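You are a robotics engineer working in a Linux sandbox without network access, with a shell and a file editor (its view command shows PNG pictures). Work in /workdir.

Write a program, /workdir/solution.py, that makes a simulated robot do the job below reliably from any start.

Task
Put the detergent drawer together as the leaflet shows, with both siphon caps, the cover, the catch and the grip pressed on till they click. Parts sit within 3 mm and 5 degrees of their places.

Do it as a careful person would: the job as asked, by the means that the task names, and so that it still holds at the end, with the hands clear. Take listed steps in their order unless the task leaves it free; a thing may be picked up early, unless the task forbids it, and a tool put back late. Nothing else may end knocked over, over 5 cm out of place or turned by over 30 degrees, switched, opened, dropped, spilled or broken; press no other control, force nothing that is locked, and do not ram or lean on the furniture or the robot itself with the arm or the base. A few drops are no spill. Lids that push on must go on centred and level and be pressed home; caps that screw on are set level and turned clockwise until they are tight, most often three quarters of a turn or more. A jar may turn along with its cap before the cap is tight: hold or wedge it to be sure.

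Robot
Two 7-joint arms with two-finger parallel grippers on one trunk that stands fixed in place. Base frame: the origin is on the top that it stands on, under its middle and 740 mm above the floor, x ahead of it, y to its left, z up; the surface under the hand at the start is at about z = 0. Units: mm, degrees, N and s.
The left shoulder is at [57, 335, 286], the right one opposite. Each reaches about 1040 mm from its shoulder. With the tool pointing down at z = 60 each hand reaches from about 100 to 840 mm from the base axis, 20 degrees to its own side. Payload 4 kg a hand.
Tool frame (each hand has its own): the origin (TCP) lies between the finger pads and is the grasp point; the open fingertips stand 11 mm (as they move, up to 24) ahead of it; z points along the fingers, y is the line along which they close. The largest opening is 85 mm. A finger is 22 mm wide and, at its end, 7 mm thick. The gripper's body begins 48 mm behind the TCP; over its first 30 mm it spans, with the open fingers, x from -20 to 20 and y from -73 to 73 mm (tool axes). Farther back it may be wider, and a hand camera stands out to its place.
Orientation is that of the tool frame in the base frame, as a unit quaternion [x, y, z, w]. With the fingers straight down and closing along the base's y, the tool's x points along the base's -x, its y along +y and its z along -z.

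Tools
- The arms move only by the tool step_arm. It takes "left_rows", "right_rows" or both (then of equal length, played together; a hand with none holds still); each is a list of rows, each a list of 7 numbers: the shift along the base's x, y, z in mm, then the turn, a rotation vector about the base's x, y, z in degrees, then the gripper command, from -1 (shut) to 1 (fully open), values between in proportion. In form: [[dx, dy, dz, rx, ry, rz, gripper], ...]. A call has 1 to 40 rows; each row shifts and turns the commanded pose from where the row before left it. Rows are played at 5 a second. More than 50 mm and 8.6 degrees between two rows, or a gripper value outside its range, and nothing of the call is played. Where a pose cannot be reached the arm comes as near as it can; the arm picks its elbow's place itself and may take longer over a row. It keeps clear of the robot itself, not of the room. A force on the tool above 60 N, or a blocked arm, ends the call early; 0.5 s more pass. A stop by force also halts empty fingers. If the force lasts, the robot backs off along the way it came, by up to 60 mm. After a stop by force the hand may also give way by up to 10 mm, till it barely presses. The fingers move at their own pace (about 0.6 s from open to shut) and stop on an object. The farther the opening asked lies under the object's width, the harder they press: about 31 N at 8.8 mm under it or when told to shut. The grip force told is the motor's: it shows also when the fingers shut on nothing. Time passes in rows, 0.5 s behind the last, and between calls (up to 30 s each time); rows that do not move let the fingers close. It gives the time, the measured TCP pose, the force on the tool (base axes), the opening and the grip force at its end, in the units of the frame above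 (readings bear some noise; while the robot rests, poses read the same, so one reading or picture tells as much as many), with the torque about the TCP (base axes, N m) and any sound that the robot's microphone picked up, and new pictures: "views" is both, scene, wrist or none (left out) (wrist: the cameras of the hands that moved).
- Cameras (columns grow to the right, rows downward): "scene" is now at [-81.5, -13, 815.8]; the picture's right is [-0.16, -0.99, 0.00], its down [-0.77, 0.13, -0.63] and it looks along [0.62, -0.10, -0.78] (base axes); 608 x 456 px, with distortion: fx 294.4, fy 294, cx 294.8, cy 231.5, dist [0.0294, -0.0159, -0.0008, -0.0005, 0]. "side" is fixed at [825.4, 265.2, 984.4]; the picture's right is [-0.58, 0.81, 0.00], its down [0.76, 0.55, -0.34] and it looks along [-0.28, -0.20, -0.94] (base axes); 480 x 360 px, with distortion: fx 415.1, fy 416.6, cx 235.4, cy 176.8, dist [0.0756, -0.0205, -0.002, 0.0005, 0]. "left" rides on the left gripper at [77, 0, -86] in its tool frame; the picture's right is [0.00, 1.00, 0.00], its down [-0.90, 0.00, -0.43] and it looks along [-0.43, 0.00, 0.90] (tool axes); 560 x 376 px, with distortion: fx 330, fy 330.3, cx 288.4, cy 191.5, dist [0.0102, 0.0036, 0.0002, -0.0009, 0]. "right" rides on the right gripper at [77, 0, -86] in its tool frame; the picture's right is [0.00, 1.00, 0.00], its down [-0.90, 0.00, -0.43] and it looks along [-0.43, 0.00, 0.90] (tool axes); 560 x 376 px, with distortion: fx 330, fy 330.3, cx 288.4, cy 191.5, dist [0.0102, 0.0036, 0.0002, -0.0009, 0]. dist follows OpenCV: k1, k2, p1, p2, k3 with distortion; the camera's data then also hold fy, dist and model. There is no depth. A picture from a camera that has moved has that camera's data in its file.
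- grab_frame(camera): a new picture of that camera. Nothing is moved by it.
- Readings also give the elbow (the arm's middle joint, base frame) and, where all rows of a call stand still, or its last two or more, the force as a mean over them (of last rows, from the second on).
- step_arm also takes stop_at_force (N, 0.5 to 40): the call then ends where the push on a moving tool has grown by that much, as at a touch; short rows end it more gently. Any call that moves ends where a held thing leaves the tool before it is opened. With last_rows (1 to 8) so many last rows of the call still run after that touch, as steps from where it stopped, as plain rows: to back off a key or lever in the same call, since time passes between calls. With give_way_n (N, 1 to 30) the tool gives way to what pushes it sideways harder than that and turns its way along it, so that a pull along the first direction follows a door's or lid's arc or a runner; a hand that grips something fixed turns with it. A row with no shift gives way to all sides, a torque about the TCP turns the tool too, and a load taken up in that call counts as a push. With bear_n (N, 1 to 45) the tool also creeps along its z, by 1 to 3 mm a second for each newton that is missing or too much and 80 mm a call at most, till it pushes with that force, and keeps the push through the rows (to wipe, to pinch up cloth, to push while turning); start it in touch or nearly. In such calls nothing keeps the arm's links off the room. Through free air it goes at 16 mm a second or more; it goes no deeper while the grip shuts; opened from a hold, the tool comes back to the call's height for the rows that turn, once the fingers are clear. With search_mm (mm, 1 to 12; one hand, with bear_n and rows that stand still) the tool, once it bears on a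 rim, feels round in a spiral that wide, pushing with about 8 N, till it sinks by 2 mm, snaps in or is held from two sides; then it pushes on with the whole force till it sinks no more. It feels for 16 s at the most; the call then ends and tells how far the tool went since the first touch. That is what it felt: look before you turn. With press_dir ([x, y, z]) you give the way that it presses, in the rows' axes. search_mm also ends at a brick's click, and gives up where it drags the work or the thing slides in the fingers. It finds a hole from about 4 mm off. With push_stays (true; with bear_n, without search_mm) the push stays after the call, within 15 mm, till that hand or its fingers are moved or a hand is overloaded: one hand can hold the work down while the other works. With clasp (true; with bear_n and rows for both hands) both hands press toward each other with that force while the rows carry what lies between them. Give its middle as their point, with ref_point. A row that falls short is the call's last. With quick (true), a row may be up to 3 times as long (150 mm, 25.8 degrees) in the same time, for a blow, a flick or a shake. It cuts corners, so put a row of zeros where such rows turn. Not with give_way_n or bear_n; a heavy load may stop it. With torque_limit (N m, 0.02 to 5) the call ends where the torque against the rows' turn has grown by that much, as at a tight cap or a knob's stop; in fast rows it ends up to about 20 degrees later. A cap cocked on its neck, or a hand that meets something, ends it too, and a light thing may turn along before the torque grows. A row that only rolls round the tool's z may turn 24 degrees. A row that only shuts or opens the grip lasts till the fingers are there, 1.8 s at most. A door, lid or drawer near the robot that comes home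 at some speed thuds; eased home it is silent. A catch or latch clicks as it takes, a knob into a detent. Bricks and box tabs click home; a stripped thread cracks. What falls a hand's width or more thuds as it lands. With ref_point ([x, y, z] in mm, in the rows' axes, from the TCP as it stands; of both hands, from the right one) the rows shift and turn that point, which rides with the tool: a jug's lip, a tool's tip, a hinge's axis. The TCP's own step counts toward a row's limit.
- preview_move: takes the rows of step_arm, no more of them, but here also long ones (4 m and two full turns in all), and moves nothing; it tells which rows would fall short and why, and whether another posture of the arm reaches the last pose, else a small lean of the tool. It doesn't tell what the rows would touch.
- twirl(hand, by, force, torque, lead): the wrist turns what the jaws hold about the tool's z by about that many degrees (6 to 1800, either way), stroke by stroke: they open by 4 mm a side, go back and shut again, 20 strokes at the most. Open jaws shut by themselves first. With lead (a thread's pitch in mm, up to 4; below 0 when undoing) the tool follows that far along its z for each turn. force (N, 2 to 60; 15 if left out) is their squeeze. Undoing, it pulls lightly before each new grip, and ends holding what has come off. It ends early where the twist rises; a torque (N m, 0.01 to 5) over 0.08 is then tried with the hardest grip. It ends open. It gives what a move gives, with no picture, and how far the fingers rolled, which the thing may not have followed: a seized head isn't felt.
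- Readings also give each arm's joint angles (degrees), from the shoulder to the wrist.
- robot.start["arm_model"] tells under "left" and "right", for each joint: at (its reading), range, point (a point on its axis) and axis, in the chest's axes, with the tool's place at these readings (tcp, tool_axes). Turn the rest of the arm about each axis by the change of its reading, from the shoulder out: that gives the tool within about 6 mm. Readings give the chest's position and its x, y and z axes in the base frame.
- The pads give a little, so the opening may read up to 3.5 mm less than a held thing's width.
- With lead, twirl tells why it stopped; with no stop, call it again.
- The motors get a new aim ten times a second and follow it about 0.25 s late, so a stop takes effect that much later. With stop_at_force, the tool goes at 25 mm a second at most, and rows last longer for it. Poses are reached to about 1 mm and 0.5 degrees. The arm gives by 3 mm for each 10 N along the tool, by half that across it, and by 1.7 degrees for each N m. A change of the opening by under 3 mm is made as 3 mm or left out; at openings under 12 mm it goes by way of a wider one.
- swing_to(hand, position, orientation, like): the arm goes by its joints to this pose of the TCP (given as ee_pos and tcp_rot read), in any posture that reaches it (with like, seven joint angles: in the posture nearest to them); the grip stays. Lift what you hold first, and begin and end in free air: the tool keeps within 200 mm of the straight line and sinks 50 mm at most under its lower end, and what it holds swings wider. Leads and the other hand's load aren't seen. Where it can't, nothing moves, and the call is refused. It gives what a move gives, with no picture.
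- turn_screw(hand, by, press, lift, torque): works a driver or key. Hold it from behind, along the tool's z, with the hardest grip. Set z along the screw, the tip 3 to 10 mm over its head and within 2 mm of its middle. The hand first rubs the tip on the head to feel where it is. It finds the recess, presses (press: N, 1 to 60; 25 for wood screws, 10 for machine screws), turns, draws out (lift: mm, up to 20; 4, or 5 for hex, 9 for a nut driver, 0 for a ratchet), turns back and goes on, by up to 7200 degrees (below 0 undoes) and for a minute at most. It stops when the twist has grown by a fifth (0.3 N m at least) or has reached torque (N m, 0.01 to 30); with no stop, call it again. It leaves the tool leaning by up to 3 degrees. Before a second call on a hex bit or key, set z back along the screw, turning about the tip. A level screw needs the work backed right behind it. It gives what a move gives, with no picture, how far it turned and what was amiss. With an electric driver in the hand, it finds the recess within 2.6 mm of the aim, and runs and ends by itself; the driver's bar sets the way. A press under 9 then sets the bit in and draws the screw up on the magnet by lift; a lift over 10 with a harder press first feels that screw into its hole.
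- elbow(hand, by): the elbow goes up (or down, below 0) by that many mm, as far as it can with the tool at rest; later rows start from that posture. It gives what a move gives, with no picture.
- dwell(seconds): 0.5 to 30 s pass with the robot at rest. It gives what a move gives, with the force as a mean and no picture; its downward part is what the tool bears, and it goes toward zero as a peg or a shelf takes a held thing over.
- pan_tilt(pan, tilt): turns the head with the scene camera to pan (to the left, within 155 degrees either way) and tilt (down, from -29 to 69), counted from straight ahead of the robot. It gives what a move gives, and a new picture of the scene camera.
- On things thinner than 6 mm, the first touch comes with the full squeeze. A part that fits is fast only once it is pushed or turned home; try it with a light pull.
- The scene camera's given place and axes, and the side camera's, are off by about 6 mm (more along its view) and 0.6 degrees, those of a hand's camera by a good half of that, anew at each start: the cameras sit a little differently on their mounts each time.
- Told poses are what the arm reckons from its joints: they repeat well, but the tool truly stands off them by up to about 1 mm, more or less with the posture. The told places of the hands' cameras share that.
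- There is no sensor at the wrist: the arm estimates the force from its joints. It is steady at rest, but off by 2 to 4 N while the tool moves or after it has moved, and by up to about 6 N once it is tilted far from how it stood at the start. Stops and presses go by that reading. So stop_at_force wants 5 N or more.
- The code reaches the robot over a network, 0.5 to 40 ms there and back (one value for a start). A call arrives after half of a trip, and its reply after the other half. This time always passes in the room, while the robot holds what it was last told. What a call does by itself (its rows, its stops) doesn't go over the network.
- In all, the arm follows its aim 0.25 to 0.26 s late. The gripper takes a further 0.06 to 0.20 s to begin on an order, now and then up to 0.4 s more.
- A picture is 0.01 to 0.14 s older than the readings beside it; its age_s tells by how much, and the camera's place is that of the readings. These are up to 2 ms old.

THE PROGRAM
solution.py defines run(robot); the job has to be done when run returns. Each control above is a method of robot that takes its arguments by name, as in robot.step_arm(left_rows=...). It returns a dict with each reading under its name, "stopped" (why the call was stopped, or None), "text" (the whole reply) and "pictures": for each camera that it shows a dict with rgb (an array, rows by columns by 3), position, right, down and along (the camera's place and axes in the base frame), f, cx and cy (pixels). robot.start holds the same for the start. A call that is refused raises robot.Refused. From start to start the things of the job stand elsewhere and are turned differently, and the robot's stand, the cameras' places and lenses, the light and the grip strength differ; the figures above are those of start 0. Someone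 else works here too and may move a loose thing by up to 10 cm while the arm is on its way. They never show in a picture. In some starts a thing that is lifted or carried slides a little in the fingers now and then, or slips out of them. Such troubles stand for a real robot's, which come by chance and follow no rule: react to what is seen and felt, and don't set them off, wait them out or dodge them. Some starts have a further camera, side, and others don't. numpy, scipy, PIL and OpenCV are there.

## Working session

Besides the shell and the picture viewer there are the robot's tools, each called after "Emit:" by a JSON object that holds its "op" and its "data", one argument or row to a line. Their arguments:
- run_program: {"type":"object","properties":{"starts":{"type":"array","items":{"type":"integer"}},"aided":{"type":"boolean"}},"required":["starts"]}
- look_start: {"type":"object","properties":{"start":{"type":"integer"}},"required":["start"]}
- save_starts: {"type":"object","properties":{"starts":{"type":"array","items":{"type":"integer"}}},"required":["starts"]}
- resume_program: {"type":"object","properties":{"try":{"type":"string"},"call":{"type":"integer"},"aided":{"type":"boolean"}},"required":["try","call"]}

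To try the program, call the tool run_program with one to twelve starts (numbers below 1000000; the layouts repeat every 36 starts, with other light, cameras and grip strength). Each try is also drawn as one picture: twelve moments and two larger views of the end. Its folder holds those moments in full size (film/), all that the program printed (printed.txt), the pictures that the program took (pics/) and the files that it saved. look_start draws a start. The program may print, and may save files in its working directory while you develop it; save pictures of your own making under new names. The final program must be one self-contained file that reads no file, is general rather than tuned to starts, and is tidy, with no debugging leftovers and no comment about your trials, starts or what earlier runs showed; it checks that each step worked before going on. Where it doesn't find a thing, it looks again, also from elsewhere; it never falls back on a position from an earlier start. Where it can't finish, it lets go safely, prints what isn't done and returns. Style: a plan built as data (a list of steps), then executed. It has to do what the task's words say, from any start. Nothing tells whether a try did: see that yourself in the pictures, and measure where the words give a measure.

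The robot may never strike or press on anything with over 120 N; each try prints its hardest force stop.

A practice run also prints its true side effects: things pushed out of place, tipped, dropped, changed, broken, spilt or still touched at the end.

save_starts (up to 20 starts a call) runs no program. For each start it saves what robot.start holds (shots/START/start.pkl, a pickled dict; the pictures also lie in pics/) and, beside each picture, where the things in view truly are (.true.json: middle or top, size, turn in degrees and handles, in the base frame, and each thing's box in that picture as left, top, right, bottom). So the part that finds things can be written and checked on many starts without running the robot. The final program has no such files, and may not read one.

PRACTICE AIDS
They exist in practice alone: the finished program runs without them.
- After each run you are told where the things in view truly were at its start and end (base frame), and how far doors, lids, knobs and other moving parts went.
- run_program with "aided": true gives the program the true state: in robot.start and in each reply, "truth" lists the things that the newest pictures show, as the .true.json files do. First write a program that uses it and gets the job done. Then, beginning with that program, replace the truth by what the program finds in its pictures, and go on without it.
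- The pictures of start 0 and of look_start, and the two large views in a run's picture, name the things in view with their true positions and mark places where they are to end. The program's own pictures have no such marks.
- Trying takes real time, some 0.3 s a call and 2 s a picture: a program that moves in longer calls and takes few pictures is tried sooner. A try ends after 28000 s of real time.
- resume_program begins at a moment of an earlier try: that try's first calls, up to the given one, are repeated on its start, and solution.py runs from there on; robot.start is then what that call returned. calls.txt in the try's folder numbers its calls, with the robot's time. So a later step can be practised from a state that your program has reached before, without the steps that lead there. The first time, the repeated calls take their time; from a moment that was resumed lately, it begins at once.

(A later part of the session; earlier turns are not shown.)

```bash
cd /workdir && cp bak/solution_035.py solution.py && cat src/a_geom.py src/b_parts.py src/c_kin.py
```

```text
"""Assembles a washing machine's detergent drawer with two arms.

The parts are found by fitting solid models to the cameras' pictures.  Each step of PLAN is carried out by
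choosing a hand and a grasp that reach both the part and its seat (setting the part down in between where
none does), measuring part and seat once more just before they meet, and checking the outcome.
Lengths are in mm, angles in degrees, poses are 4 x 4 matrices in the base frame.
"""
import contextlib
import copy
import functools
import itertools
from dataclasses import dataclass, field, replace

import cv2
import numpy as np
from scipy import ndimage
from scipy.spatial.transform import Rotation


class Failed(Exception):
    """An attempt did not work; the step may be tried again."""


# ---------------------------------------------------------------- poses and solids

def pose(x=0.0, y=0.0, z=0.0, rx=0.0, ry=0.0, rz=0.0):
    """A shift, and a turn given as a rotation vector."""
    T = np.eye(4)
    T[:3, :3] = cv2.Rodrigues(np.radians([rx, ry, rz]))[0]
    T[:3, 3] = x, y, z
    return T


def inverse(T):
    out = np.eye(4)
    out[:3, :3] = T[:3, :3].T
    out[:3, 3] = -T[:3, :3].T @ T[:3, 3]
    return out


def apply(T, points):
    return np.asarray(points, float) @ T[:3, :3].T + T[:3, 3]


def shifted(T, by):
    out = T.copy()
    out[:3, 3] += by
    return out


def raised(T, by):
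    return shifted(T, (0, 0, by))


def turn_between(A, B):
    """The rotation vector, in base axes, that turns pose A into pose B."""
    return Rotation.from_matrix(B[:3, :3] @ A[:3, :3].T).as_rotvec(degrees=True)


def norm(v, axis=-1):
    return np.linalg.norm(v, axis=axis)


def unit(v):
    v = np.asarray(v, float)
    return v / np.maximum(norm(v)[..., None], 1e-9)


def angle(a, b):
    return np.degrees(np.arccos(np.clip(np.dot(unit(a), unit(b)), -1, 1)))


def heading(v):
    return np.degrees(np.arctan2(v[1], v[0]))


def wrap(degrees):
    return (np.asarray(degrees) + 180) % 360 - 180


class Solid:
    """A convex solid about (x, y), lofted through sections (z, half length, half width, corner radius)."""

    def __init__(self, x, y, sections, frame=None):
        smooth = 7 if sections[0][3] > 3 else 3 if sections[0][3] else 1
        rings = []
        for z, hx, hy, r in sections:
            ring = []
            for k, (sx, sy) in enumerate(((1, 1), (-1, 1), (-1, -1), (1, -1))):
                for a in np.radians(90 * k + 90 * (np.arange(smooth) + 0.5) / smooth):
                    ring.append((x + sx * (hx - r) + 1.003 * r * np.cos(a), y + sy * (hy - r) + 1.003 * r * np.sin(a), z))
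            rings.append(ring)
        rings = apply(np.eye(4) if frame is None else frame, rings)
        up = np.array([0, 0, 1.0]) if frame is None else frame[:3, 2]
        following = np.roll(rings, -1, 1)
        sides = unit(np.cross(following[:-1] - rings[:-1], rings[1:] - rings[:-1]))
        caps = np.broadcast_to(up, sides[:1].shape)
        bands = np.concatenate([-caps, sides, caps])
        self.corners = rings.reshape(-1, 3)
        self.normals = np.vstack([sides.reshape(-1, 3), -up, up])
        self.offsets = np.r_[(sides * rings[:-1]).sum(-1).ravel(), -up @ rings[0, 0], up @ rings[-1, 0]]
        self.edges = np.vstack([np.stack([rings, following, bands[:-1], bands[1:]], 2).reshape(-1, 4, 3),
                                np.stack([rings[:-1], rings[1:], np.roll(sides, 1, 1), sides], 2).reshape(-1, 4, 3)])

    def moved(self, T):
        other = copy.copy(self)
        other.corners, other.normals = apply(T, self.corners), self.normals @ T[:3, :3].T
        other.offsets = self.offsets + other.normals @ T[:3, 3]
        other.edges = np.hstack([apply(T, self.edges[:, :2]), self.edges[:, 2:] @ T[:3, :3].T])
        return other

    def distance(self, points):
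        """A lower bound of the distance to the solid, below zero inside."""
        return (points @ self.normals.T - self.offsets).max(-1)

    def hides(self, eye, points, margin=0.0):
        start = self.normals @ eye - self.offsets - margin
        slope = (points - eye) @ self.normals.T
        slope[np.abs(slope) < 1e-9] = 1e-9
        t = -start / slope
        enter = np.where(slope < 0, t, 0).max(1)
        leave = np.where(slope > 0, t, 1).min(1)
        return np.maximum(enter, 0) < np.minimum(leave, 1)


def block(x0, x1, y0, y1, z0, z1, radius=0.0, top=(0, 0), bottom=(0, 0), frame=None):
    """A box with rounded upright edges; top and bottom are chamfers: (inset along x, inset along y)."""
    hx, hy = abs(x1 - x0) / 2, abs(y1 - y0) / 2

    def end(z, chamfer, inward):
        sections = [(z, hx - chamfer[0], hy - chamfer[1], max(radius - max(chamfer), min(radius, 0.3)))]
        return sections + [(z + inward * max(chamfer), hx, hy, radius)] * bool(max(chamfer))
    return Solid((x0 + x1) / 2, (y0 + y1) / 2, end(z0, bottom, 1) + end(z1, top, -1)[::-1], frame)


def rod(x, y, radius, z0, z1, chamfer=(0, 0)):
    """An upright cylinder; the chamfer at its top is (inset, height)."""
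    rings = [(z0, radius), (z1 - chamfer[1], radius)] + [(z1, radius - chamfer[0])] * any(chamfer)
    return Solid(x, y, [(z, r, r, r) for z, r in rings])


def edge_points(edges, spacing):
    """Points along edges (start, end, normals of the two faces), with their directions and those normals."""
    counts = np.ceil(norm(edges[:, 1] - edges[:, 0]) / spacing - 0.37).clip(1).astype(int)
    share = np.concatenate([(np.arange(n) + 0.5) / n for n in counts])[:, None]
    edges = np.repeat(edges, counts, 0)
    steps = (edges[:, 1] - edges[:, 0]) / np.repeat(counts, counts)[:, None]
    return edges[:, 0] + share * (edges[:, 1] - edges[:, 0]), steps, edges[:, 2:]


class Shape:
    """Convex solids joined into one thing, with points along its outward edges and along marks on its faces."""

    def __init__(self, *solids, spacing=2.0, marks=None):
        self.solids = solids
        self.corners = np.vstack([s.corners for s in solids])
        self.low, self.high = self.corners.min(0), self.corners.max(0)
        self.middle = (self.low + self.high) / 2
        self.radius = norm(self.corners - self.middle).max()
        points, steps, faces = edge_points(np.vstack([s.edges for s in solids]), spacing)
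        bare = np.min([self.distance(points + 0.2 * faces[:, k] - 0.06 * faces[:, 1 - k]) for k in (0, 1)], 0) > 0
        outline = [(points[bare], steps[bare], faces[bare])] + ([] if marks is None else [edge_points(marks, spacing / 2)])
        self.points, self.steps, self.faces = (np.concatenate(a) for a in zip(*outline))
        self.marked = np.arange(len(self.points)) >= bare.sum()
        self.sharp = (self.faces[:, 0] * self.faces[:, 1]).sum(1) < 0.68

    def distance(self, points):
        return np.min([s.distance(points) for s in self.solids], 0)

    def filling(self):
        """Points spread evenly through the thing, and the volume that each stands for."""
        points = np.random.default_rng(0).uniform(self.low, self.high, (3000, 3))
        return points[self.distance(points) < 0], np.prod(self.high - self.low) / len(points)

    def hides(self, eye, points, margin=0.0):
        return np.any([s.hides(eye, points, margin) for s in self.solids], 0)

    def seen_from(self, eye):
        """Which edge points show from eye."""
        facing = np.einsum("nkj,nj->nk", self.faces, unit(eye - self.points))
        shown = (facing > 0).sum(1)
        index = np.flatnonzero(np.where(self.marked, facing[:, 0] > 0.25, (shown == 1) | (shown == 2) & self.sharp))
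        return index[~self.hides(eye, self.points[index] + 0.15 * unit(self.faces[index].sum(1)))]


# ---------------------------------------------------------------- the parts and the gripper

# Colours as (log red / green, log blue / green), less those of the table top.
WHITE, GREY, BLUE = (-0.10, -0.23), (-0.13, -0.16), (-0.50, 0.28)
RED, TEAL, BROWN = (0.85, -0.28), (-0.85, -0.21), (0.11, -0.39)


@dataclass
class Pinch:
    """A place on a part where the fingers can close along an axis, reaching depth beyond it.

    So many copies of it stand round z, the fingers may be set off sideways from it by up to play, and each pad has
    to touch more than area.
    """
    point: tuple
    axis: str
    width: float
    depth: float
    cost: float = 0.0
    copies: int = 1
    play: float = 0.0
    area: float = 12.0


@dataclass(eq=False)
class Kind:
    """A kind of thing.  Its frame is at the middle of its underside, z up as it sits in the drawer.

    It looks the same after each of so many turns about z, may also lie in the tipped poses, may have a socket
    of these half widths in its underside, is given a berth by the arms, and is searched for by its outline at
    the height level (else at about its middle).
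    """
    shape: Shape
    colours: list
    turns: int
    pinches: tuple = ()
    tipped: tuple = ()
    socket: tuple = None
    berth: float = 0.0
    level: float = None
    rests: list = field(init=False)

    def __post_init__(self):
        self.rests = [self.grounded(T) for T in (np.eye(4), *self.tipped)]

    def grounded(self, T):
        """T lowered till the thing touches the table."""
        return raised(T, -apply(T, self.shape.corners)[:, 2].min())


@dataclass(eq=False)
class Thing:
    """A thing's last known pose.

    It may be astray from there, have tumbled in among others, or have its socket at the other end; misses counts
    how often it has had to be looked for since it was last gripped.
    """
    name: str
    kind: Kind
    pose: np.ndarray = None
    astray: bool = False
    tumbled: bool = False
    socket_seen: bool = False
    misses: int = 0

    @property
    def middle(self):
        return apply(self.pose, self.kind.shape.middle)


def body_shape():
    walls = [block(-120, 120, 61.5, 64.8, 0, 50), block(-120, 120, -64.8, -61.5, 0, 50),
             block(-120, -117, -61.5, 61.5, 0, 50), block(117, 120, -61.5, 61.5, 0, 50),
             block(-117, 117, -1.5, 1.5, 0, 50), block(-3, 3, 1.5, 61.5, 0, 50), block(-117, 117, -61.5, 61.5, 0, 4)]
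    rail = [block(120, 124.7, -10, 10, 0, 50), block(124.7, 128.3, -20, 20, 0, 50, top=(0.8, 2.5))]
    posts = [rod(x, 31.5, 5, 0, height, (1, 1)) for x, height in ((-88, 36), (-32, 36), (60, 52))] + [rod(60, 31.5, 9, 0, 40)]
    ribs = [block(x + 2.5 * side, x + 6.3 * side, y, y + 6, 0, 46) for x in (-70, 45) for side in (-1, 1) for y in (-61.5, -7.5)]
    return Shape(*walls, *rail, *posts, *ribs, spacing=4)


def joined(whole, part, T):
    """The kind of thing that comes of fitting a part to a whole, at pose T in its frame."""
    shape = Shape(*whole.shape.solids, *[solid.moved(T) for solid in part.shape.solids], spacing=4)
    return Kind(shape, whole.colours + part.colours, 1, level=25)


def plate(colour):
    shape = Shape(block(-2, 2, -29.4, 29.4, 0, 44), block(-2, 2, -14, 14, 44, 66))
    pinches = Pinch((0, 0, 58), "y", 28, 7), Pinch((0, 0, 58), "x", 4, 7, 15), Pinch((0, 0, 58), "y", 28, 2.2, 15, play=11, area=7)
    return Kind(shape, [colour], 2, pinches, (pose(ry=90),))


BODY = Kind(body_shape(), [WHITE], 1)
STAND = Kind(Shape(block(-50, 50, -40, 40, 0, 18)), [BROWN, BLUE, GREY], 2)
COMB, FLAP = plate(GREY), plate(BLUE)
CAP = Kind(Shape(rod(0, 0, 8.9, 0, 38.7, (1, 1.2))), [BLUE], 24,
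           (Pinch((0, 0, 26), "x", 17.8, 7, copies=12), Pinch((0, 0, 19.35), "z", 38.7, 7, 25, play=7)), (pose(ry=90),), (6, 6))
COVER = Kind(Shape(block(-59, 59, -32, 32, 4.5, 7.5), block(-56, 56, -29, 29, 0, 4.5), block(-22, 22, -5, 5, 7.5, 26, 2)), [TEAL], 2,
             (Pinch((0, 0, 18), "y", 10, 7), Pinch((0, 0, 18), "x", 44, 7, 12)))
CATCH = Kind(Shape(rod(0, 0, 11.9, 0, 19, (1.5, 1.8))), [RED], 24,
             (Pinch((0, 0, 11), "x", 23.7, 7, copies=12), Pinch((0, 0, 9.5), "z", 19, 9, 25, play=7)), (pose(ry=90),), (6, 6))
PANEL = Kind(Shape(block(-7, 7, -78, 78, 0, 70, 2), block(-4, 4, -15, 15, 70, 80), block(-15, -7, 12, 26, 0, 50),
                   block(-15, -7, -26, -12, 0, 50), block(-15, -7, -26, 26, 50, 55), spacing=3), [WHITE], 1,
             (Pinch((0, 0, 66), "x", 14, 9), Pinch((0, 0, 75), "y", 30, 6, 20, play=8), Pinch((-11, 0, 42), "y", 52, 4, 10)),
             (pose(ry=90), pose(ry=-90)))
GRIP = Kind(Shape(block(-10, 10, -40, 40, 0, 16)), [GREY], 2,
            (Pinch((0, 0, 9), "x", 20, 6), Pinch((0, 0, 9), "y", 80, 6, 30)), (pose(ry=90),), (4.5, 15.5))
LEAFLET = Kind(Shape(block(-210, 210, 0, 2, 0, 300, frame=pose(y=-96.5, z=1, rx=-28)), block(-208, 208, -90, 96, 0, 3), spacing=8),
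               [WHITE], 1, berth=8, level=2)
TRUNK = Kind(Shape(rod(0, 0, 50, 0, 38), block(-38, 38, -38, 38, 38, 80, 12), block(-125, 70, -28, 28, 80, 100),
                   block(-115, 10, -22, 22, 100, 720), block(-150, 0, -80, 80, 720, 900), spacing=99), [WHITE], 1, berth=4)
COLUMN = Kind(Shape(rod(0, 0, 50, 0, 340), spacing=99), [WHITE], 1, berth=12)

NOMINAL_CAMERA = pose(77, 0, -85.35, -19.97, -19.97, 88.34)


def fingertip(opening):
    """How far the fingertips stand ahead of the tool's origin: the fingers swing on links."""
    return np.sqrt(57.15 ** 2 - (opening / 2 - 5.3) ** 2) - 32.7


def finger_shape(opening):
    """The fingers as the hand's camera sees them, with the clear edges of the pads as marks."""
    inner, tip = opening / 2, fingertip(opening) + 1
    outer = inner + 6.6
    lines = np.array([[(11, outer, -36), (11, outer, -5)], [(11, inner + 1.5, -37.6), (11, outer, -37.6)],
                      [(11, inner + 1.5, -3.7), (11, outer - 1, -3.7)], [(-11, inner, -36), (-11, inner, -5)],
                      [(-7, inner, 0), (7, inner, 0)]]) + (0, 0, tip)
    lines = np.vstack([lines, lines * (1, -1, 1)])
    marks = np.concatenate([lines, np.broadcast_to(unit(NOMINAL_CAMERA[:3, 3]), lines.shape)], 1)
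    solids = []
    for side in (-1, 1):
        solids += [block(-11, 11, side * inner, side * outer, tip - 38, tip),
                   block(-9, 9, side * outer, side * (inner + 15), tip - 40, tip - 8),
                   block(-14, 14, side * (inner + 2), side * (inner + 32), tip - 70, tip - 43),
                   block(-17, 17, side * max(inner - 8, 6), side * 70, -75, tip - 62)]
    return Shape(*solids, marks=marks)


def between_fingers(opening, closed):
    """Points, as balls without size, that fill the space which the pads close on."""
    return np.array([(x, y, fingertip(closed) - z, 0) for x in (-11, -5.5, 0, 5.5, 11)
                     for y in np.linspace(-opening / 2, opening / 2, int(opening / 2.5)) for z in (0, 7, 14)])


def gripper_balls(opening, closed, snug=False):
    """Balls (x, y, z, radius) that fill the hand, its fingers opened to opening and as long as when closed.

    Unless snug, they leave a little to spare behind the fingers.
    """
    half, tip = opening / 2, fingertip(closed)
    side = [(x, half + 3.3, tip - z, 3.3) for x in (-8, -2.7, 2.7, 8) for z in (3, 9, 15, 22, 30)]
    if snug:
        side += [(x, half + 9.7, tip - z, 3.2) for x in (-4.5, 0, 4.5) for z in range(10, 36, 4)]
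        side += [(x, half + 13, tip - 49, 13) for x in (-5, 5)]
    else:
        side += [(x, half + 8, tip - z, 7) for x in (-4, 4) for z in (15, 25, 35)]
        side += [(x, half + 16, tip - 50, 15) for x in (-5, 5)]
    side += [(0, half / 2 + 32, -45, 20), (0, 52, -62, 22), (0, 20, -68, 24)]
    side += [(60, 28, -163, 28), (11, half, tip, 0), (-11, half, tip, 0), (11, half + 6.6, tip, 0), (-11, half + 6.6, tip, 0)]
    middle = [(0, 0, -85, 40), (0, 0, -120, 48), (0, 0, -165, 50), (80, 0, -106, 25), (93, 0, -106, 25), (50, 0, -125, 22),
              (-42, 0, -109, 27)]
    return np.vstack([side, np.array(side) * (1, -1, 1, 1), middle])


# ---------------------------------------------------------------- arm kinematics

def about_z(degrees):
    c, s = np.cos(np.radians(degrees)), np.sin(np.radians(degrees))
    return np.array([[c, -s, 0], [s, c, 0], [0, 0, 1]])


def about_y(degrees):
    c, s = np.cos(np.radians(degrees)), np.sin(np.radians(degrees))
    return np.array([[c, 0, s], [0, 1, 0], [-s, 0, c]])


class Chain:
    """The joints of one arm: shoulder (three), elbow, wrist (three)."""

    def __init__(self, model, chest):
        self.limits = np.array(model["range"], float)
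        self.axes = unit(model["axis"]) @ chest[:3, :3].T
        self.points = apply(chest, model["point"])
        self.tool = pose(*model["tcp"])
        self.tool[:3, :3] = Rotation.from_matrix(np.array(model["tool_axes"]).T).as_matrix()
        self.tool = chest @ self.tool
        self.tool, self.points, self.axes = self.forward(-np.array(model["at"]))
        self.signs = np.sign(self.axes[np.arange(7), [2, 1, 2, 1, 2, 1, 2]])
        self.shoulder = np.r_[self.points[0, :2], self.points[1, 2]]
        self.upper, self.fore, self.hand = np.diff(np.r_[self.points[1::2, 2], self.tool[2, 3]])

    def forward(self, joints):
        """The tool's pose, and a point on each joint's axis with its direction."""
        R, t, points, axes = np.eye(3), np.zeros(3), [], []
        for axis, point, q in zip(self.axes, self.points, np.radians(joints)):
            points.append(R @ point + t)
            axes.append(R @ axis)
            R = R @ cv2.Rodrigues(axis * q)[0]
            t = points[-1] - R @ point
        T = np.eye(4)
        T[:3, :3], T[:3, 3] = R, t
        return T @ self.tool, np.array(points), np.array(axes)

    def follow(self, joints, goal, rounds=3, keep=None):
        """The joints that reach goal with the least motion from these; joint number keep stays."""
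        joints = np.array(joints, float)
        for _ in range(rounds):
            T, points, axes = self.forward(joints)
            J = np.hstack([np.cross(axes, T[:3, 3] - points) / 300, axes]).T
            if keep is not None:
                J[:, keep] = 0
            error = np.r_[(goal[:3, 3] - T[:3, 3]) / 300, cv2.Rodrigues(goal[:3, :3] @ T[:3, :3].T)[0].ravel()]
            joints += np.degrees(J.T @ np.linalg.solve(J @ J.T + 1e-4 * np.eye(6), error))
        return joints

    def posture(self, goal, swivel):
        """Nearly the joints that reach goal with the elbow up and the upper arm rolled by swivel, or None."""
        reach = goal[:3, 3] - self.hand * goal[:3, 2] - self.shoulder
        bend = (reach @ reach - self.upper ** 2 - self.fore ** 2) / (2 * self.upper * self.fore)
        if abs(bend) >= 1:
            return None
        bend = np.degrees(np.arccos(bend))
        v = about_z(swivel) @ ([0, 0, self.upper] + about_y(bend)[:, 2] * self.fore)
        ahead = reach[:2] @ reach[:2] - v[1] ** 2
        if ahead < 100:
            return None
        first = wrap(heading(reach) - heading((np.sqrt(ahead), v[1])))
        second = heading((reach[2], np.sqrt(ahead))) - heading((v[2], v[0]))
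        R = (about_z(first) @ about_y(second) @ about_z(swivel) @ about_y(bend)).T @ goal[:3, :3] @ self.tool[:3, :3].T
        side = 1 if R[0, 2] > -0.5 * np.hypot(R[0, 2], R[1, 2]) else -1
        wrist = heading(side * R[:2, 2]), side * angle(R[:, 2], (0, 0, 1)), heading(side * R[2, :2] * (-1, 1))
        return np.r_[first, second, swivel, bend, wrist] * self.signs

    def brought(self, joints, position):
        """The joints that bring the tool to position while the wrist stays as it is."""
        joints, used = np.array(joints, float), [0, 1, 3]
        for _ in range(12):
            T, points, axes = self.forward(joints)
            error = position - T[:3, 3]
            if norm(error) < 1:
                break
            J = np.cross(axes, T[:3, 3] - points)[used].T
            joints[used] += np.degrees(J.T @ np.linalg.solve(J @ J.T + 900 * np.eye(3), error * min(1, 80 / norm(error))))
        return joints

    def lifted(self, joints, by):
        return self.brought(joints, self.forward(joints)[0][:3, 3] + (0, 0, by))

    def slack(self, joints):
        """How far the joints are from their nearest limit, or from a stretched elbow."""
        return min((joints - self.limits[:, 0]).min(), (self.limits[:, 1] - joints).min(), joints[3] - 12)

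    def ease(self, joints):
        """The slack for straight moves of the tool, which also need a bent wrist."""
        return min(self.slack(joints), abs(joints[5]) - 6)
```

```bash
cd /workdir && cat src/d_vision.py
```

```text
# ---------------------------------------------------------------- seeing

def camera_pose(picture):
    T = pose(*picture["position"])
    T[:3, :3] = Rotation.from_matrix(np.stack([picture["right"], picture["down"], picture["along"]], 1)).as_matrix()
    return T


class View:
    """A picture, its camera's pose, and the shapes (with their poses) that ride along in it: the fingers, then their load."""

    def __init__(self, picture, camera, own=()):
        self.lens, self.pose, self.own = picture, camera, own
        self.eye = self.pose[:3, 3]
        rgb = np.asarray(picture["rgb"], np.float32)
        self.size = np.array(rgb.shape[1::-1])
        self.image = cv2.GaussianBlur(255 * (rgb / 255) ** 0.7, (0, 0), 0.7)
        self.earlier, self.likenesses = [], {}
        self.grain = max(np.percentile(norm(self.image[1:] - self.image[:-1]), 40), 0.8)
        rgb = cv2.GaussianBlur(rgb, (0, 0), 0.8)
        self.light, self.clipped = np.log(rgb + 8), rgb > 245
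        self.tint = self.light[..., ::2] - self.light[..., 1:2]
        self.table = np.zeros(2, np.float32)
        self.open = np.ones(rgb.shape[:2], np.float32)
        self.open = self.past(own)

    def past(self, among):
        """The part of the picture that these shapes, at their poses, leave open."""
        mask = np.ones_like(self.open)
        for shape, T in among:
            for solid in shape.solids:
                corners = self.pixels(apply(T, solid.corners)).clip(-2000, 2000)
                cv2.fillConvexPoly(mask, cv2.convexHull(corners.astype(np.int32)), 0)
        return self.open * cv2.erode(mask, np.ones((5, 5)))

    def pixels(self, points):
        x, y, z = np.moveaxis((points - self.eye) @ self.pose[:3, :3], -1, 0)
        z = np.maximum(z, 0.25 * np.hypot(x, y) + 1e-6)
        x, y = x / z, y / z
        k1, k2, p1, p2 = self.lens["dist"][:4]
        r = np.minimum(x * x + y * y, 2.5)
        bulge = 1 + k1 * r + k2 * r * r
        return np.stack([self.lens["f"] * (x * bulge + 2 * p1 * x * y + p2 * (r + 2 * x * x)) + self.lens["cx"],
                         self.lens["fy"] * (y * bulge + 2 * p2 * x * y + p1 * (r + 2 * y * y)) + self.lens["cy"]], -1)

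    def sample(self, layer, points):
        """A layer of the picture at a grid of points; zero outside the picture."""
        return cv2.remap(layer, np.atleast_3d(self.pixels(points)).astype(np.float32), None, cv2.INTER_LINEAR)

    def shows(self, points):
        return self.sample(self.open, np.reshape(points, (1, -1, 3)))[0] > 0.9

    def tint_near(self, colour):
        """The pixels' tints less the table's, an overexposed channel being taken as bright as that colour would make it."""
        wanted = np.float32(np.insert(self.table + colour, 1, 0))
        excess = self.light - wanted
        light = self.light + self.clipped * np.minimum(excess.max(-1, keepdims=True) - excess, 0.35)
        return np.where(self.clipped.all(-1, keepdims=True), np.float32(WHITE), light[..., ::2] - light[..., 1:2] - self.table)

    def likeness(self, colours):
        """How much each pixel is of one of these colours, from 0 to 1."""
        for red, blue in set(colours) - set(self.likenesses):
            tint = self.tint_near((red, blue))
            along, across = (tint @ np.float32(axis) / (red * red + blue * blue) for axis in ((red, blue), (-blue, red)))
            self.likenesses[red, blue] = np.minimum(np.minimum(along - 0.35, 1.8 - along) / 0.25, (0.45 - abs(across)) / 0.15).clip(0, 1)
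        return np.max([self.likenesses[colour] for colour in colours], 0)

    def edge_field(self):
        """For each pixel the nearby edge, as a vector of twice its normal's angle; only edges that the earlier images share."""
        fields = []
        for image in (self.image, *self.earlier):
            gx, gy = (cv2.Sobel(image, -1, *order) / 8 for order in ((1, 0), (0, 1)))
            size = np.hypot(norm(gx), norm(gy))
            weight = (size > 0.8 * cv2.dilate(size, np.ones((3, 3)))) * self.open / (size ** 2 + 40)
            fields.append(cv2.GaussianBlur(np.dstack([(gx * gx - gy * gy).sum(-1) * weight, (2 * gx * gy).sum(-1) * weight]), (0, 0), 1.2))
        return np.where((norm(fields[0]) < norm(fields[-1]))[..., None], fields[0], fields[-1])

    def bare(self):
        """How much each pixel is of the table's colour, from 0 to 1."""
        return np.clip(2.5 - norm(self.tint_near((0, 0))) / 0.035, 0, 1).astype(np.float32)


def commonest_tint(view, points, expected=None):
    tints = view.sample(view.tint, points[None])[0][view.shows(points)]
    if expected is not None:
        tints = np.vstack([tints[norm(tints - expected) < 0.17], expected])
    counts, *bins = np.histogram2d(*tints.T, [np.arange(-0.6, 0.8, 0.01)] * 2)
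    counts = ndimage.gaussian_filter(counts, 1.5)
    peak = [b[i] for b, i in zip(bins, np.unravel_index(counts.argmax(), counts.shape))]
    return np.median(tints[norm(tints - peak) < 0.05], 0)


@dataclass
class Fit:
    """A pose, the share of the expected edges that show, their length in pixels, and that of the plain ones among them.

    Of the edges that hold the pose along the frame's x, and of those along its y, the lesser share is weakest.
    """
    pose: np.ndarray
    support: float
    length: float
    evidence: float = 0.0
    weakest: float = 0.0

    @property
    def score(self):
        return (self.support - 0.45) * self.length


def hidden(among, eye, points, margin=0.0):
    """Which points the shapes in among, at their poses, hide from eye."""
    mask = np.zeros(len(points), bool)
    for shape, T in among:
        mask |= shape.hides(apply(inverse(T), eye), apply(inverse(T), points), margin)
    return mask


def edges_near(shape, T, view, reach, among, index=None):
    """For the edge points that view should show: the nearest edge in the picture, its offset and weight."""
    if index is None:
        index = shape.seen_from(apply(inverse(T), view.eye))
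        index = index[~hidden([*among, *view.own], view.eye, apply(T, shape.points[index]), 0.8)]
    at = view.pixels(apply(T, shape.points[index]))
    inside = ((at > 5) & (at < view.size - 6)).all(1)
    index, at = index[inside], at[inside]
    if not len(index):
        return None
    step = view.pixels(apply(T, shape.points[index] + shape.steps[index])) - at
    along = unit(step)
    across = along[:, ::-1] * (-1, 1)
    offsets = np.arange(-reach - 1, reach + 1.01, 0.5)
    lines = at[:, None] + offsets[:, None] * across[:, None]
    profiles = np.mean([[cv2.remap(image, (lines + a * along[:, None]).astype(np.float32), None, cv2.INTER_CUBIC,
                                   borderMode=cv2.BORDER_REPLICATE) for image in (view.image, *view.earlier)] for a in (-1.5, 0, 1.5)], 0)
    slope = 1 / np.mean(1 / (norm(profiles[:, :, 2:] - profiles[:, :, :-2]) + 0.01), 0)
    before, here, after, offsets = slope[:, :-2], slope[:, 1:-1], slope[:, 2:], offsets[2:-2]
    peaks = np.where((here >= before) & (here > after), here * np.exp(-(offsets / reach) ** 2), 0)
    best = np.arange(len(index)), peaks.argmax(1)
    offset = offsets[best[1]] + 0.25 * (before[best] - after[best]) / np.minimum(before[best] - 2 * here[best] + after[best], -1e-6)
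    strength = np.where(peaks[best] > 0, here[best], 0)
    washed_out = profiles[0, :, 2 * reach:2 * reach + 5].mean(-1).min(1) > 243
    return dict(view=view, points=shape.points[index], found=at + offset.clip(-reach, reach)[:, None] * across, across=across,
                length=norm(step) * np.where(washed_out, 0.2, 1), clear=np.clip(strength / view.grain / 2 - 1, 0, 1),
                strong=np.clip(strength / 25, 0, 1))


def fit(shape, start, views, give, frame=None, reaches=(6, 3, 2, 2), among=(), index=None):
    """Moves shape from start onto the edges in the views; give is how far it may go along and about frame's axes."""
    frame = pose(*apply(start, shape.middle)) if frame is None else frame
    local, move, give = inverse(frame) @ start, np.zeros(6), np.asarray(give, float)

    def misfit(move, edges):
        T = frame @ pose(*move) @ local
        return np.concatenate([((e["view"].pixels(apply(T, e["points"])) - e["found"]) * e["across"]).sum(1) for e in edges])

    for reach in reaches:
        edges = [e for view in views if (e := edges_near(shape, frame @ pose(*move) @ local, view, reach, among, index))]
        if not edges:
            return Fit(start, 0.0, 0.0)
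        length, clear, strong = (np.concatenate([e[key] for e in edges]) for key in ("length", "clear", "strong"))
        trust = length * clear * strong / max(length.sum(), 100) * 400 / reach
        for _ in range(4):
            error = misfit(move, edges)
            J = np.stack([misfit(move + 0.01 * step, edges) - error for step in np.eye(6)], 1) * 100
            weight = trust / (1 + (error / (0.25 * reach)) ** 2)
            move = move - np.linalg.solve(J.T @ (J * weight[:, None]) + np.diag(give ** -2), J.T @ (error * weight) + move / give ** 2)
    agree = clear * np.clip(2 - abs(misfit(move, edges)) / 0.6, 0, 1)
    holding = length[:, None] * unit(J[:, :2]) ** 2
    return Fit(frame @ pose(*move) @ local, agree @ length / length.sum(), length.sum(), (agree * np.sqrt(strong)) @ length,
               min(agree @ holding / (holding.sum(0) + 10)))


def in_batches(function, items, size=100):
    return np.concatenate([function(items[k:k + size]) for k in range(0, len(items), size)])


def fit_widely(shape, start, view, give, frame, ranges, among=()):
    """The fit near start, unless one of the moves that ranges span (along and about frame's axes) leads to a clearly better one."""
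    index = shape.seen_from(apply(inverse(start), view.eye))
    at = view.pixels(apply(start, shape.points[index]))
    index = index[((at > -30) & (at < view.size + 30)).all(1)]
    if not len(index):
        return Fit(start, 0.0, 0.0)
    index = index[::len(index) // 250 + 1]
    points = apply(start, shape.points[index])
    step = view.pixels(apply(start, shape.points[index] + shape.steps[index])) - view.pixels(points)
    normals = np.c_[step[:, 1] ** 2 - step[:, 0] ** 2, -2 * step[:, 0] * step[:, 1]] / (norm(step)[:, None] + 1e-6)
    moves = np.array(list(itertools.product(*ranges)), float)
    field = view.edge_field() * view.past(among)[..., None]

    def score(moves):
        turned = apply(inverse(frame), points) @ Rotation.from_rotvec(moves[:, 3:], degrees=True).as_matrix().transpose(0, 2, 1)
        return (view.sample(field, apply(frame, turned + moves[:, None, :3])) * normals).sum((1, 2))

    scores = in_batches(score, moves)
    peaks = np.flatnonzero(scores == ndimage.maximum_filter(scores.reshape([len(r) for r in ranges]), 5).ravel())
    chosen = *peaks[np.argsort(-scores[peaks])[:4]], (scores * (norm(moves) < 3.5)).argmax()
    starts = [frame @ pose(*moves[k]) @ inverse(frame) @ start for k in chosen]
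    fits = [fit(shape, T, [view], give, frame, (3, 2, 2), among) for T in (start, *starts)]

    def merit(found):
        """Its evidence, less a toll for how far it is from start, most of all along the line of sight."""
        away = apply(found.pose, shape.corners) - apply(start, shape.corners)
        shift, ray = away.mean(0), unit(points.mean(0) - view.eye)
        unseen = max(abs(shift @ ray) - 2 * norm(np.cross(shift, ray)), 0)
        return found.evidence / max(found.length, fits[0].length, 1) - 0.06 * np.sqrt(norm(away).max()) - 0.03 * unseen

    return max(fits, key=merit)


def fit_body(shape, guess, view, among):
    """The fit of the drawer's body on the table near guess.

    One edge of a thin wall is easily taken for the other, so the fit hops on by a wall's thickness while that helps;
    and as the long walls fit anywhere along their length, a doubtful fit is sought farther that way.
    """
    start, give, fits = pose(*guess[:2, 3], rz=heading(guess[:, 0])), (3, 3, 1.5, 0.4, 0.4, 2), []
    for along in (np.arange(-12, 12.1, 1), np.arange(-48, 48.1, 1.5)):
        moves = along, np.arange(-12, 12.1, 1), (0, 2), [0], [0], np.arange(-4.5, 4.6, 0.75)
        fits.append(fit_widely(shape, start, view, give, start @ pose(z=25), moves, among))
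        for _ in range(3):
            hops = [fit(shape, fits[-1].pose @ pose(*hop), [view], give, reaches=(5, 3, 2, 2), among=among)
                    for hop in 3 * np.r_[np.eye(3), -np.eye(3)]]
            before, fits[-1] = fits[-1], max([fits[-1], *hops], key=lambda f: f.support + f.weakest)
            if fits[-1].weakest > 0.85 or fits[-1].weakest < before.weakest + 0.03:
                break
        if fits[0].weakest > 0.78 or not fits[0].length:
            break
    return fits[-1] if fits[-1].weakest > fits[0].weakest + 0.1 else fits[0]


def calibrate(picture, opening):
    """The pose of a hand's camera in the tool's frame, from where it sees its own fingers."""
    view, fingers = View(picture, NOMINAL_CAMERA), finger_shape(opening)
    marks = np.flatnonzero(fingers.marked)
    slope = np.hypot(*[norm(cv2.Sobel(view.image, -1, *order)) for order in ((1, 0), (0, 1))])
    slope = cv2.GaussianBlur(slope.clip(0, 150), (0, 0), 1)
    shifts = np.array(list(itertools.product(np.arange(-8, 8.1, 0.5), np.arange(-8, 8.1, 0.5), np.arange(-15, 15.1, 1.5))))
    shifts = shifts @ view.pose[:3, :3].T
    seen = in_batches(lambda some: view.sample(slope, fingers.points[marks] + some[:, None]).mean(1), shifts)
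    found = fit(fingers, pose(*shifts[seen.argmax()]), [view], (5, 5, 5, 0.3, 0.3, 0.3), view.pose, (3, 2, 2), index=marks)
    return inverse(found.pose) @ view.pose


def outline_template(shape, T, level, eyes, cell):
    """What the outlines seen from all eyes enclose of the plane at height level (above 0), and a rim round it (below 0)."""
    corners = apply(T, shape.corners)
    corners[:, :2] -= apply(T, shape.middle)[:2]
    outlines = [corners[:, :2] + (level - corners[:, 2:]) * (eye[:2] - corners[:, :2]) / (eye[2] - corners[:, 2:]) for eye in eyes]
    half = int((min(abs(o).max() for o in outlines) + 10) / cell) + 1
    inside = np.ones((2 * half + 1,) * 2, np.float32)
    for outline in outlines:
        inside *= cv2.fillConvexPoly(inside * 0, cv2.convexHull(((outline / cell + half) * 16).astype(np.int32)), 1, cv2.LINE_8, 4)
    rim = cv2.dilate(inside, np.ones((3, 3)), iterations=int(7 / cell)) - inside
    return inside / inside.sum() - rim / rim.sum()


def outline_matches(kind, rest, views, centre, extent, yaws, count=1, among=(), bounds=()):
    """The poses of that rest, within extent of centre, whose outline best fits the kind's colour in all views."""
    near = extent < 40
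    level = kind.level or min(apply(rest, kind.shape.middle)[2], apply(rest, kind.shape.corners)[:, 2].mean())
    cell = (1.0 if near else 2.0) * (1 if kind.shape.radius < 60 else 2)
    steps = np.arange(-int((extent + kind.shape.radius + 15) / cell), int((extent + kind.shape.radius + 15) / cell) + 1) * cell
    grid = np.stack(np.broadcast_arrays(steps + centre[0], steps[:, None] + centre[1], level), -1)
    seen = np.array([view.sample(view.past(among), grid) > 0.9 for view in views])
    like = np.array([view.sample(view.likeness(kind.colours), grid) for view in views])
    inland = np.min([offset - grid @ side for side, offset in bounds] + [np.full(grid.shape[:2], np.inf)], 0)
    hull = np.where(seen.any(0) & (inland > 30), np.where(seen, like, 1).min(0), 0.3).astype(np.float32)
    eyes = [view.eye - (*centre[:2], 0) for view in views if near and view.shows((*centre[:2], level))[0]] or [np.array([0, 0, 1e5])]
    turned = [pose(rz=yaw) @ rest for yaw in yaws]
    scores = np.array([cv2.filter2D(hull, -1, outline_template(kind.shape, T, level, eyes, cell), borderType=cv2.BORDER_REPLICATE)
                       for T in turned])
    best = np.where((norm(grid[..., :2] - centre[:2]) <= extent) & (inland > 65), scores.max(0), -1)
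    matches = []
    for _ in range(count):
        at = np.unravel_index(best.argmax(), best.shape)
        if best[at] > 0.25:
            T = turned[scores[:, at[0], at[1]].argmax()]
            matches.append(shifted(T, (*(grid[at] - apply(T, kind.shape.middle))[:2], 0)))
        best[norm(grid - grid[at]) < 0.6 * kind.shape.radius] = -1
    return matches


def colour_share(kind, T, views):
    """How much of the thing's middle has its colour, where the views show it."""
    inner = apply(T, (kind.shape.points + kind.shape.middle) / 2)
    like = np.concatenate([view.sample(view.likeness(kind.colours), inner[None])[0][view.shows(inner)] for view in views])
    return like.mean() if len(like) else 0.0


def spun(T, shape, degrees):
    """T turned about the upright through the shape's middle."""
    middle = pose(*apply(T, shape.middle))
    return middle @ pose(rz=degrees) @ inverse(middle) @ T


def flipped(kind, T):
    """T with the thing's top and underside swapped."""
    return T @ pose(*kind.shape.middle) @ pose(rx=180) @ pose(*-kind.shape.middle)


def rated(shape, found, views, among):
    """A fit to several views, judged by each on its own, as the cameras' poses are a little off."""
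    if len(views) < 2:
        return found
    each = [fit(shape, found.pose, [view], (2, 2, 1, 0.3, 0.3, 0.5), reaches=(3, 2), among=among) for view in views]
    length = sum(f.length for f in each)
    return Fit(found.pose, sum(f.support * f.length for f in each) / max(length, 1), length)


def settle(kind, guess, views, among=()):
    """The fit of a thing that rests near guess."""
    shape = kind.shape
    views = [view for view in views if view.shows(apply(guess, shape.points)).mean() > 0.25]
    if not views:
        return Fit(guess, 0.0, 0.0)
    spin = 0 if kind.turns > 2 and abs(guess[2, 2]) > 0.9 else 12
    if kind is LEAFLET:
        starts = [fit_against_table(shape, guess, views)]
    else:
        starts = outline_matches(kind, guess, views, apply(guess, shape.middle), 16, range(-spin, spin + 1, 3)) + [guess]
    give = 8, 8, 1 if shape.radius > 50 else 0.2, 0.3, 0.3, spin + 0.1
    found = max((fit(shape, T, views, give, among=among) for T in starts), key=lambda f: f.score)
    found = rated(shape, found, views, among)
    return found if colour_share(kind, found.pose, views) > max(0.2, 1.15 - found.support) else Fit(guess, 0.0, 0.0)


def settle_either_way(kind, guess, views, among):
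    """As settle, but a part with a socket that fits poorly is also tried the other way up."""
    found = settle(kind, guess, views, among)
    other = settle(kind, flipped(kind, guess), views, among) if kind.socket and found.support < 0.7 else found
    return other if other.support > found.support + 0.1 else found


def search(kind, rests, views, centre, extent, among, bounds):
    """All fits of a kind of thing that rests within extent of centre."""
    fits = []
    for rest in rests:
        upright = abs(rest[2, 2]) > 0.9
        yaws = [0] if upright and kind.turns > 2 else range(0, 180 if upright or kind.socket else 360, 10)
        for T in outline_matches(kind, rest, views, centre, extent, yaws, 4, among, bounds):
            guesses = [spun(T, kind.shape, turn) for turn in ((0,) if upright and kind.turns > 1 else (0, 180))]
            if kind is LEAFLET:    # it leans back from the work
                guesses = [max(guesses, key=lambda guess: guess[:3, 1] @ (guess[:3, 3] - centre))]
            fits.append(max((settle_either_way(kind, guess, views, among) for guess in guesses), key=lambda f: f.support))
    return fits


def coloured_cells(kind, views, cells, among):
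    """For each of a grid of points, how surely all views that see it show the kind's colour there."""
    likes, shown = [], []
    for view in views:
        like = view.likeness(kind.colours)
        if kind.colours == [GREY]:
            step = np.subtract(GREY, WHITE)
            like = like * ((cv2.GaussianBlur(view.tint_near(GREY), (0, 0), 1) - WHITE) @ step / (step @ step) * 2.5 - 0.75).clip(0, 1)
        likes.append(view.sample(cv2.morphologyEx(np.float32(like), cv2.MORPH_CLOSE, np.ones((5, 5))), cells))
        shown.append(view.sample(view.open, cells) > 0.9)
    likes, shown = np.array(likes), np.array(shown)
    likely = (likes * shown > 0.3).sum(0) > 1
    for view, seen in zip(views, shown) if likely.any() else ():
        seen[likely] &= ~in_batches(functools.partial(hidden, among, view.eye, margin=0.5), cells[likely], 10000)
    return np.where(shown, likes, 1).min(0) * likely * (shown.sum(0) > 1)


def search_tumbled(kind, views, centre, among, guesses):
    """Fits of a thing that may lie anyhow near centre, in or against others: a swarm of poses climbs into its colour."""
    shape, cell, size, random = kind.shape, 2.5, (128, 128, 54), np.random.default_rng(0)
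    corner = np.r_[centre[:2] - 160, -5]
    cells = corner + cell * np.moveaxis(np.indices(size), 0, -1)
    matter = coloured_cells(kind, views, cells.reshape(-1, size[2], 3), among).reshape(size) * (cells[..., 2] >= 0)
    if matter.sum() < 5:
        return []
    rim = random.permutation(len(shape.points))[:80]
    outward = unit(shape.faces[rim].sum(1))
    points = np.vstack([shape.points[rim] - 1.5 * outward, shape.filling[0][:80], shape.points[rim] + 4 * outward]) - shape.middle
    weights = np.repeat((1, 1, -1.5), 80)

    def score(poses):
        at = (points @ Rotation.from_quat(poses[:, 3:]).as_matrix().transpose(0, 2, 1) + poses[:, None, :3] - corner) / cell
        return ndimage.map_coordinates(matter, np.moveaxis(at, -1, 0), order=1) @ weights

    swarm = np.c_[random.choice(cells.reshape(-1, 3), 6000, p=matter.ravel() / matter.sum()), unit(random.normal(size=(6000, 4)))]
    scores = in_batches(score, swarm, 500)
    for stride in np.geomspace(1, 0.15, 48):
        moved = swarm + stride * random.normal(size=swarm.shape) * np.repeat((4, 0.1), (3, 4)) * (random.random(swarm.shape) < 0.5)
        better = in_batches(score, moved, 500)
        swarm[better > scores], scores = moved[better > scores], np.maximum(better, scores)
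        best = np.argsort(-scores)[:int(0.9 * len(scores))]
        swarm, scores = swarm[best], scores[best]
    starts = [pose(*p[:3], *Rotation.from_quat(p[3:]).as_rotvec(degrees=True)) @ pose(*-shape.middle) for p in swarm[:20]]
    fits = [fit(shape, T, views, (4, 4, 4, 8, 8, 8), reaches=(6, 4, 3, 2), among=among) for T in (*starts, *guesses)]
    fits = [f for f in fits if score(np.r_[apply(f.pose, shape.middle), Rotation.from_matrix(f.pose[:3, :3]).as_quat()][None])[0] > 0.5 * scores[0]]
    return [rated(shape, f, views, among) for f in sorted(fits, key=lambda f: -f.score)[:3]]


def fit_against_table(shape, start, views):
    """Fits only the outline that a large thing has against the table, whatever is printed on it."""
    outlines = [copy.copy(view) for view in views]
    for view in outlines:
        view.image = np.dstack([cv2.GaussianBlur(cv2.medianBlur(view.bare(), 5), (0, 0), 1) * 100] * 3)
    return fit(shape, start, outlines, (40, 40, 1, 0.3, 0.3, 10), reaches=(40, 20, 10, 5)).pose


def has_socket(kind, T, view, among):
    """Whether the underside of a part at T shows a socket, darker than its rim; None if that cannot be told."""
    circle, socket = np.array([about_z(a)[:, 0] for a in range(0, 360, 15)]), np.r_[kind.socket, 0]
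    points = apply(T, [circle * size for size in (0.25 * socket, 0.5 * socket, 0.75 * socket, (socket + kind.shape.high) / 2)])
    if angle(view.eye - T[:3, 3], -T[:3, 2]) > 62 or view.shows(points).mean() < 0.9 or hidden(among, view.eye, points[1]).any():
        return None
    light = view.sample(view.image, points).sum(-1)
    darkness = 1 - np.percentile(light[:3], 10) / np.median(light[3])
    note("hole", darkness)  #DBG
    return None if 0.15 < darkness < 0.27 else darkness > 0.2
```

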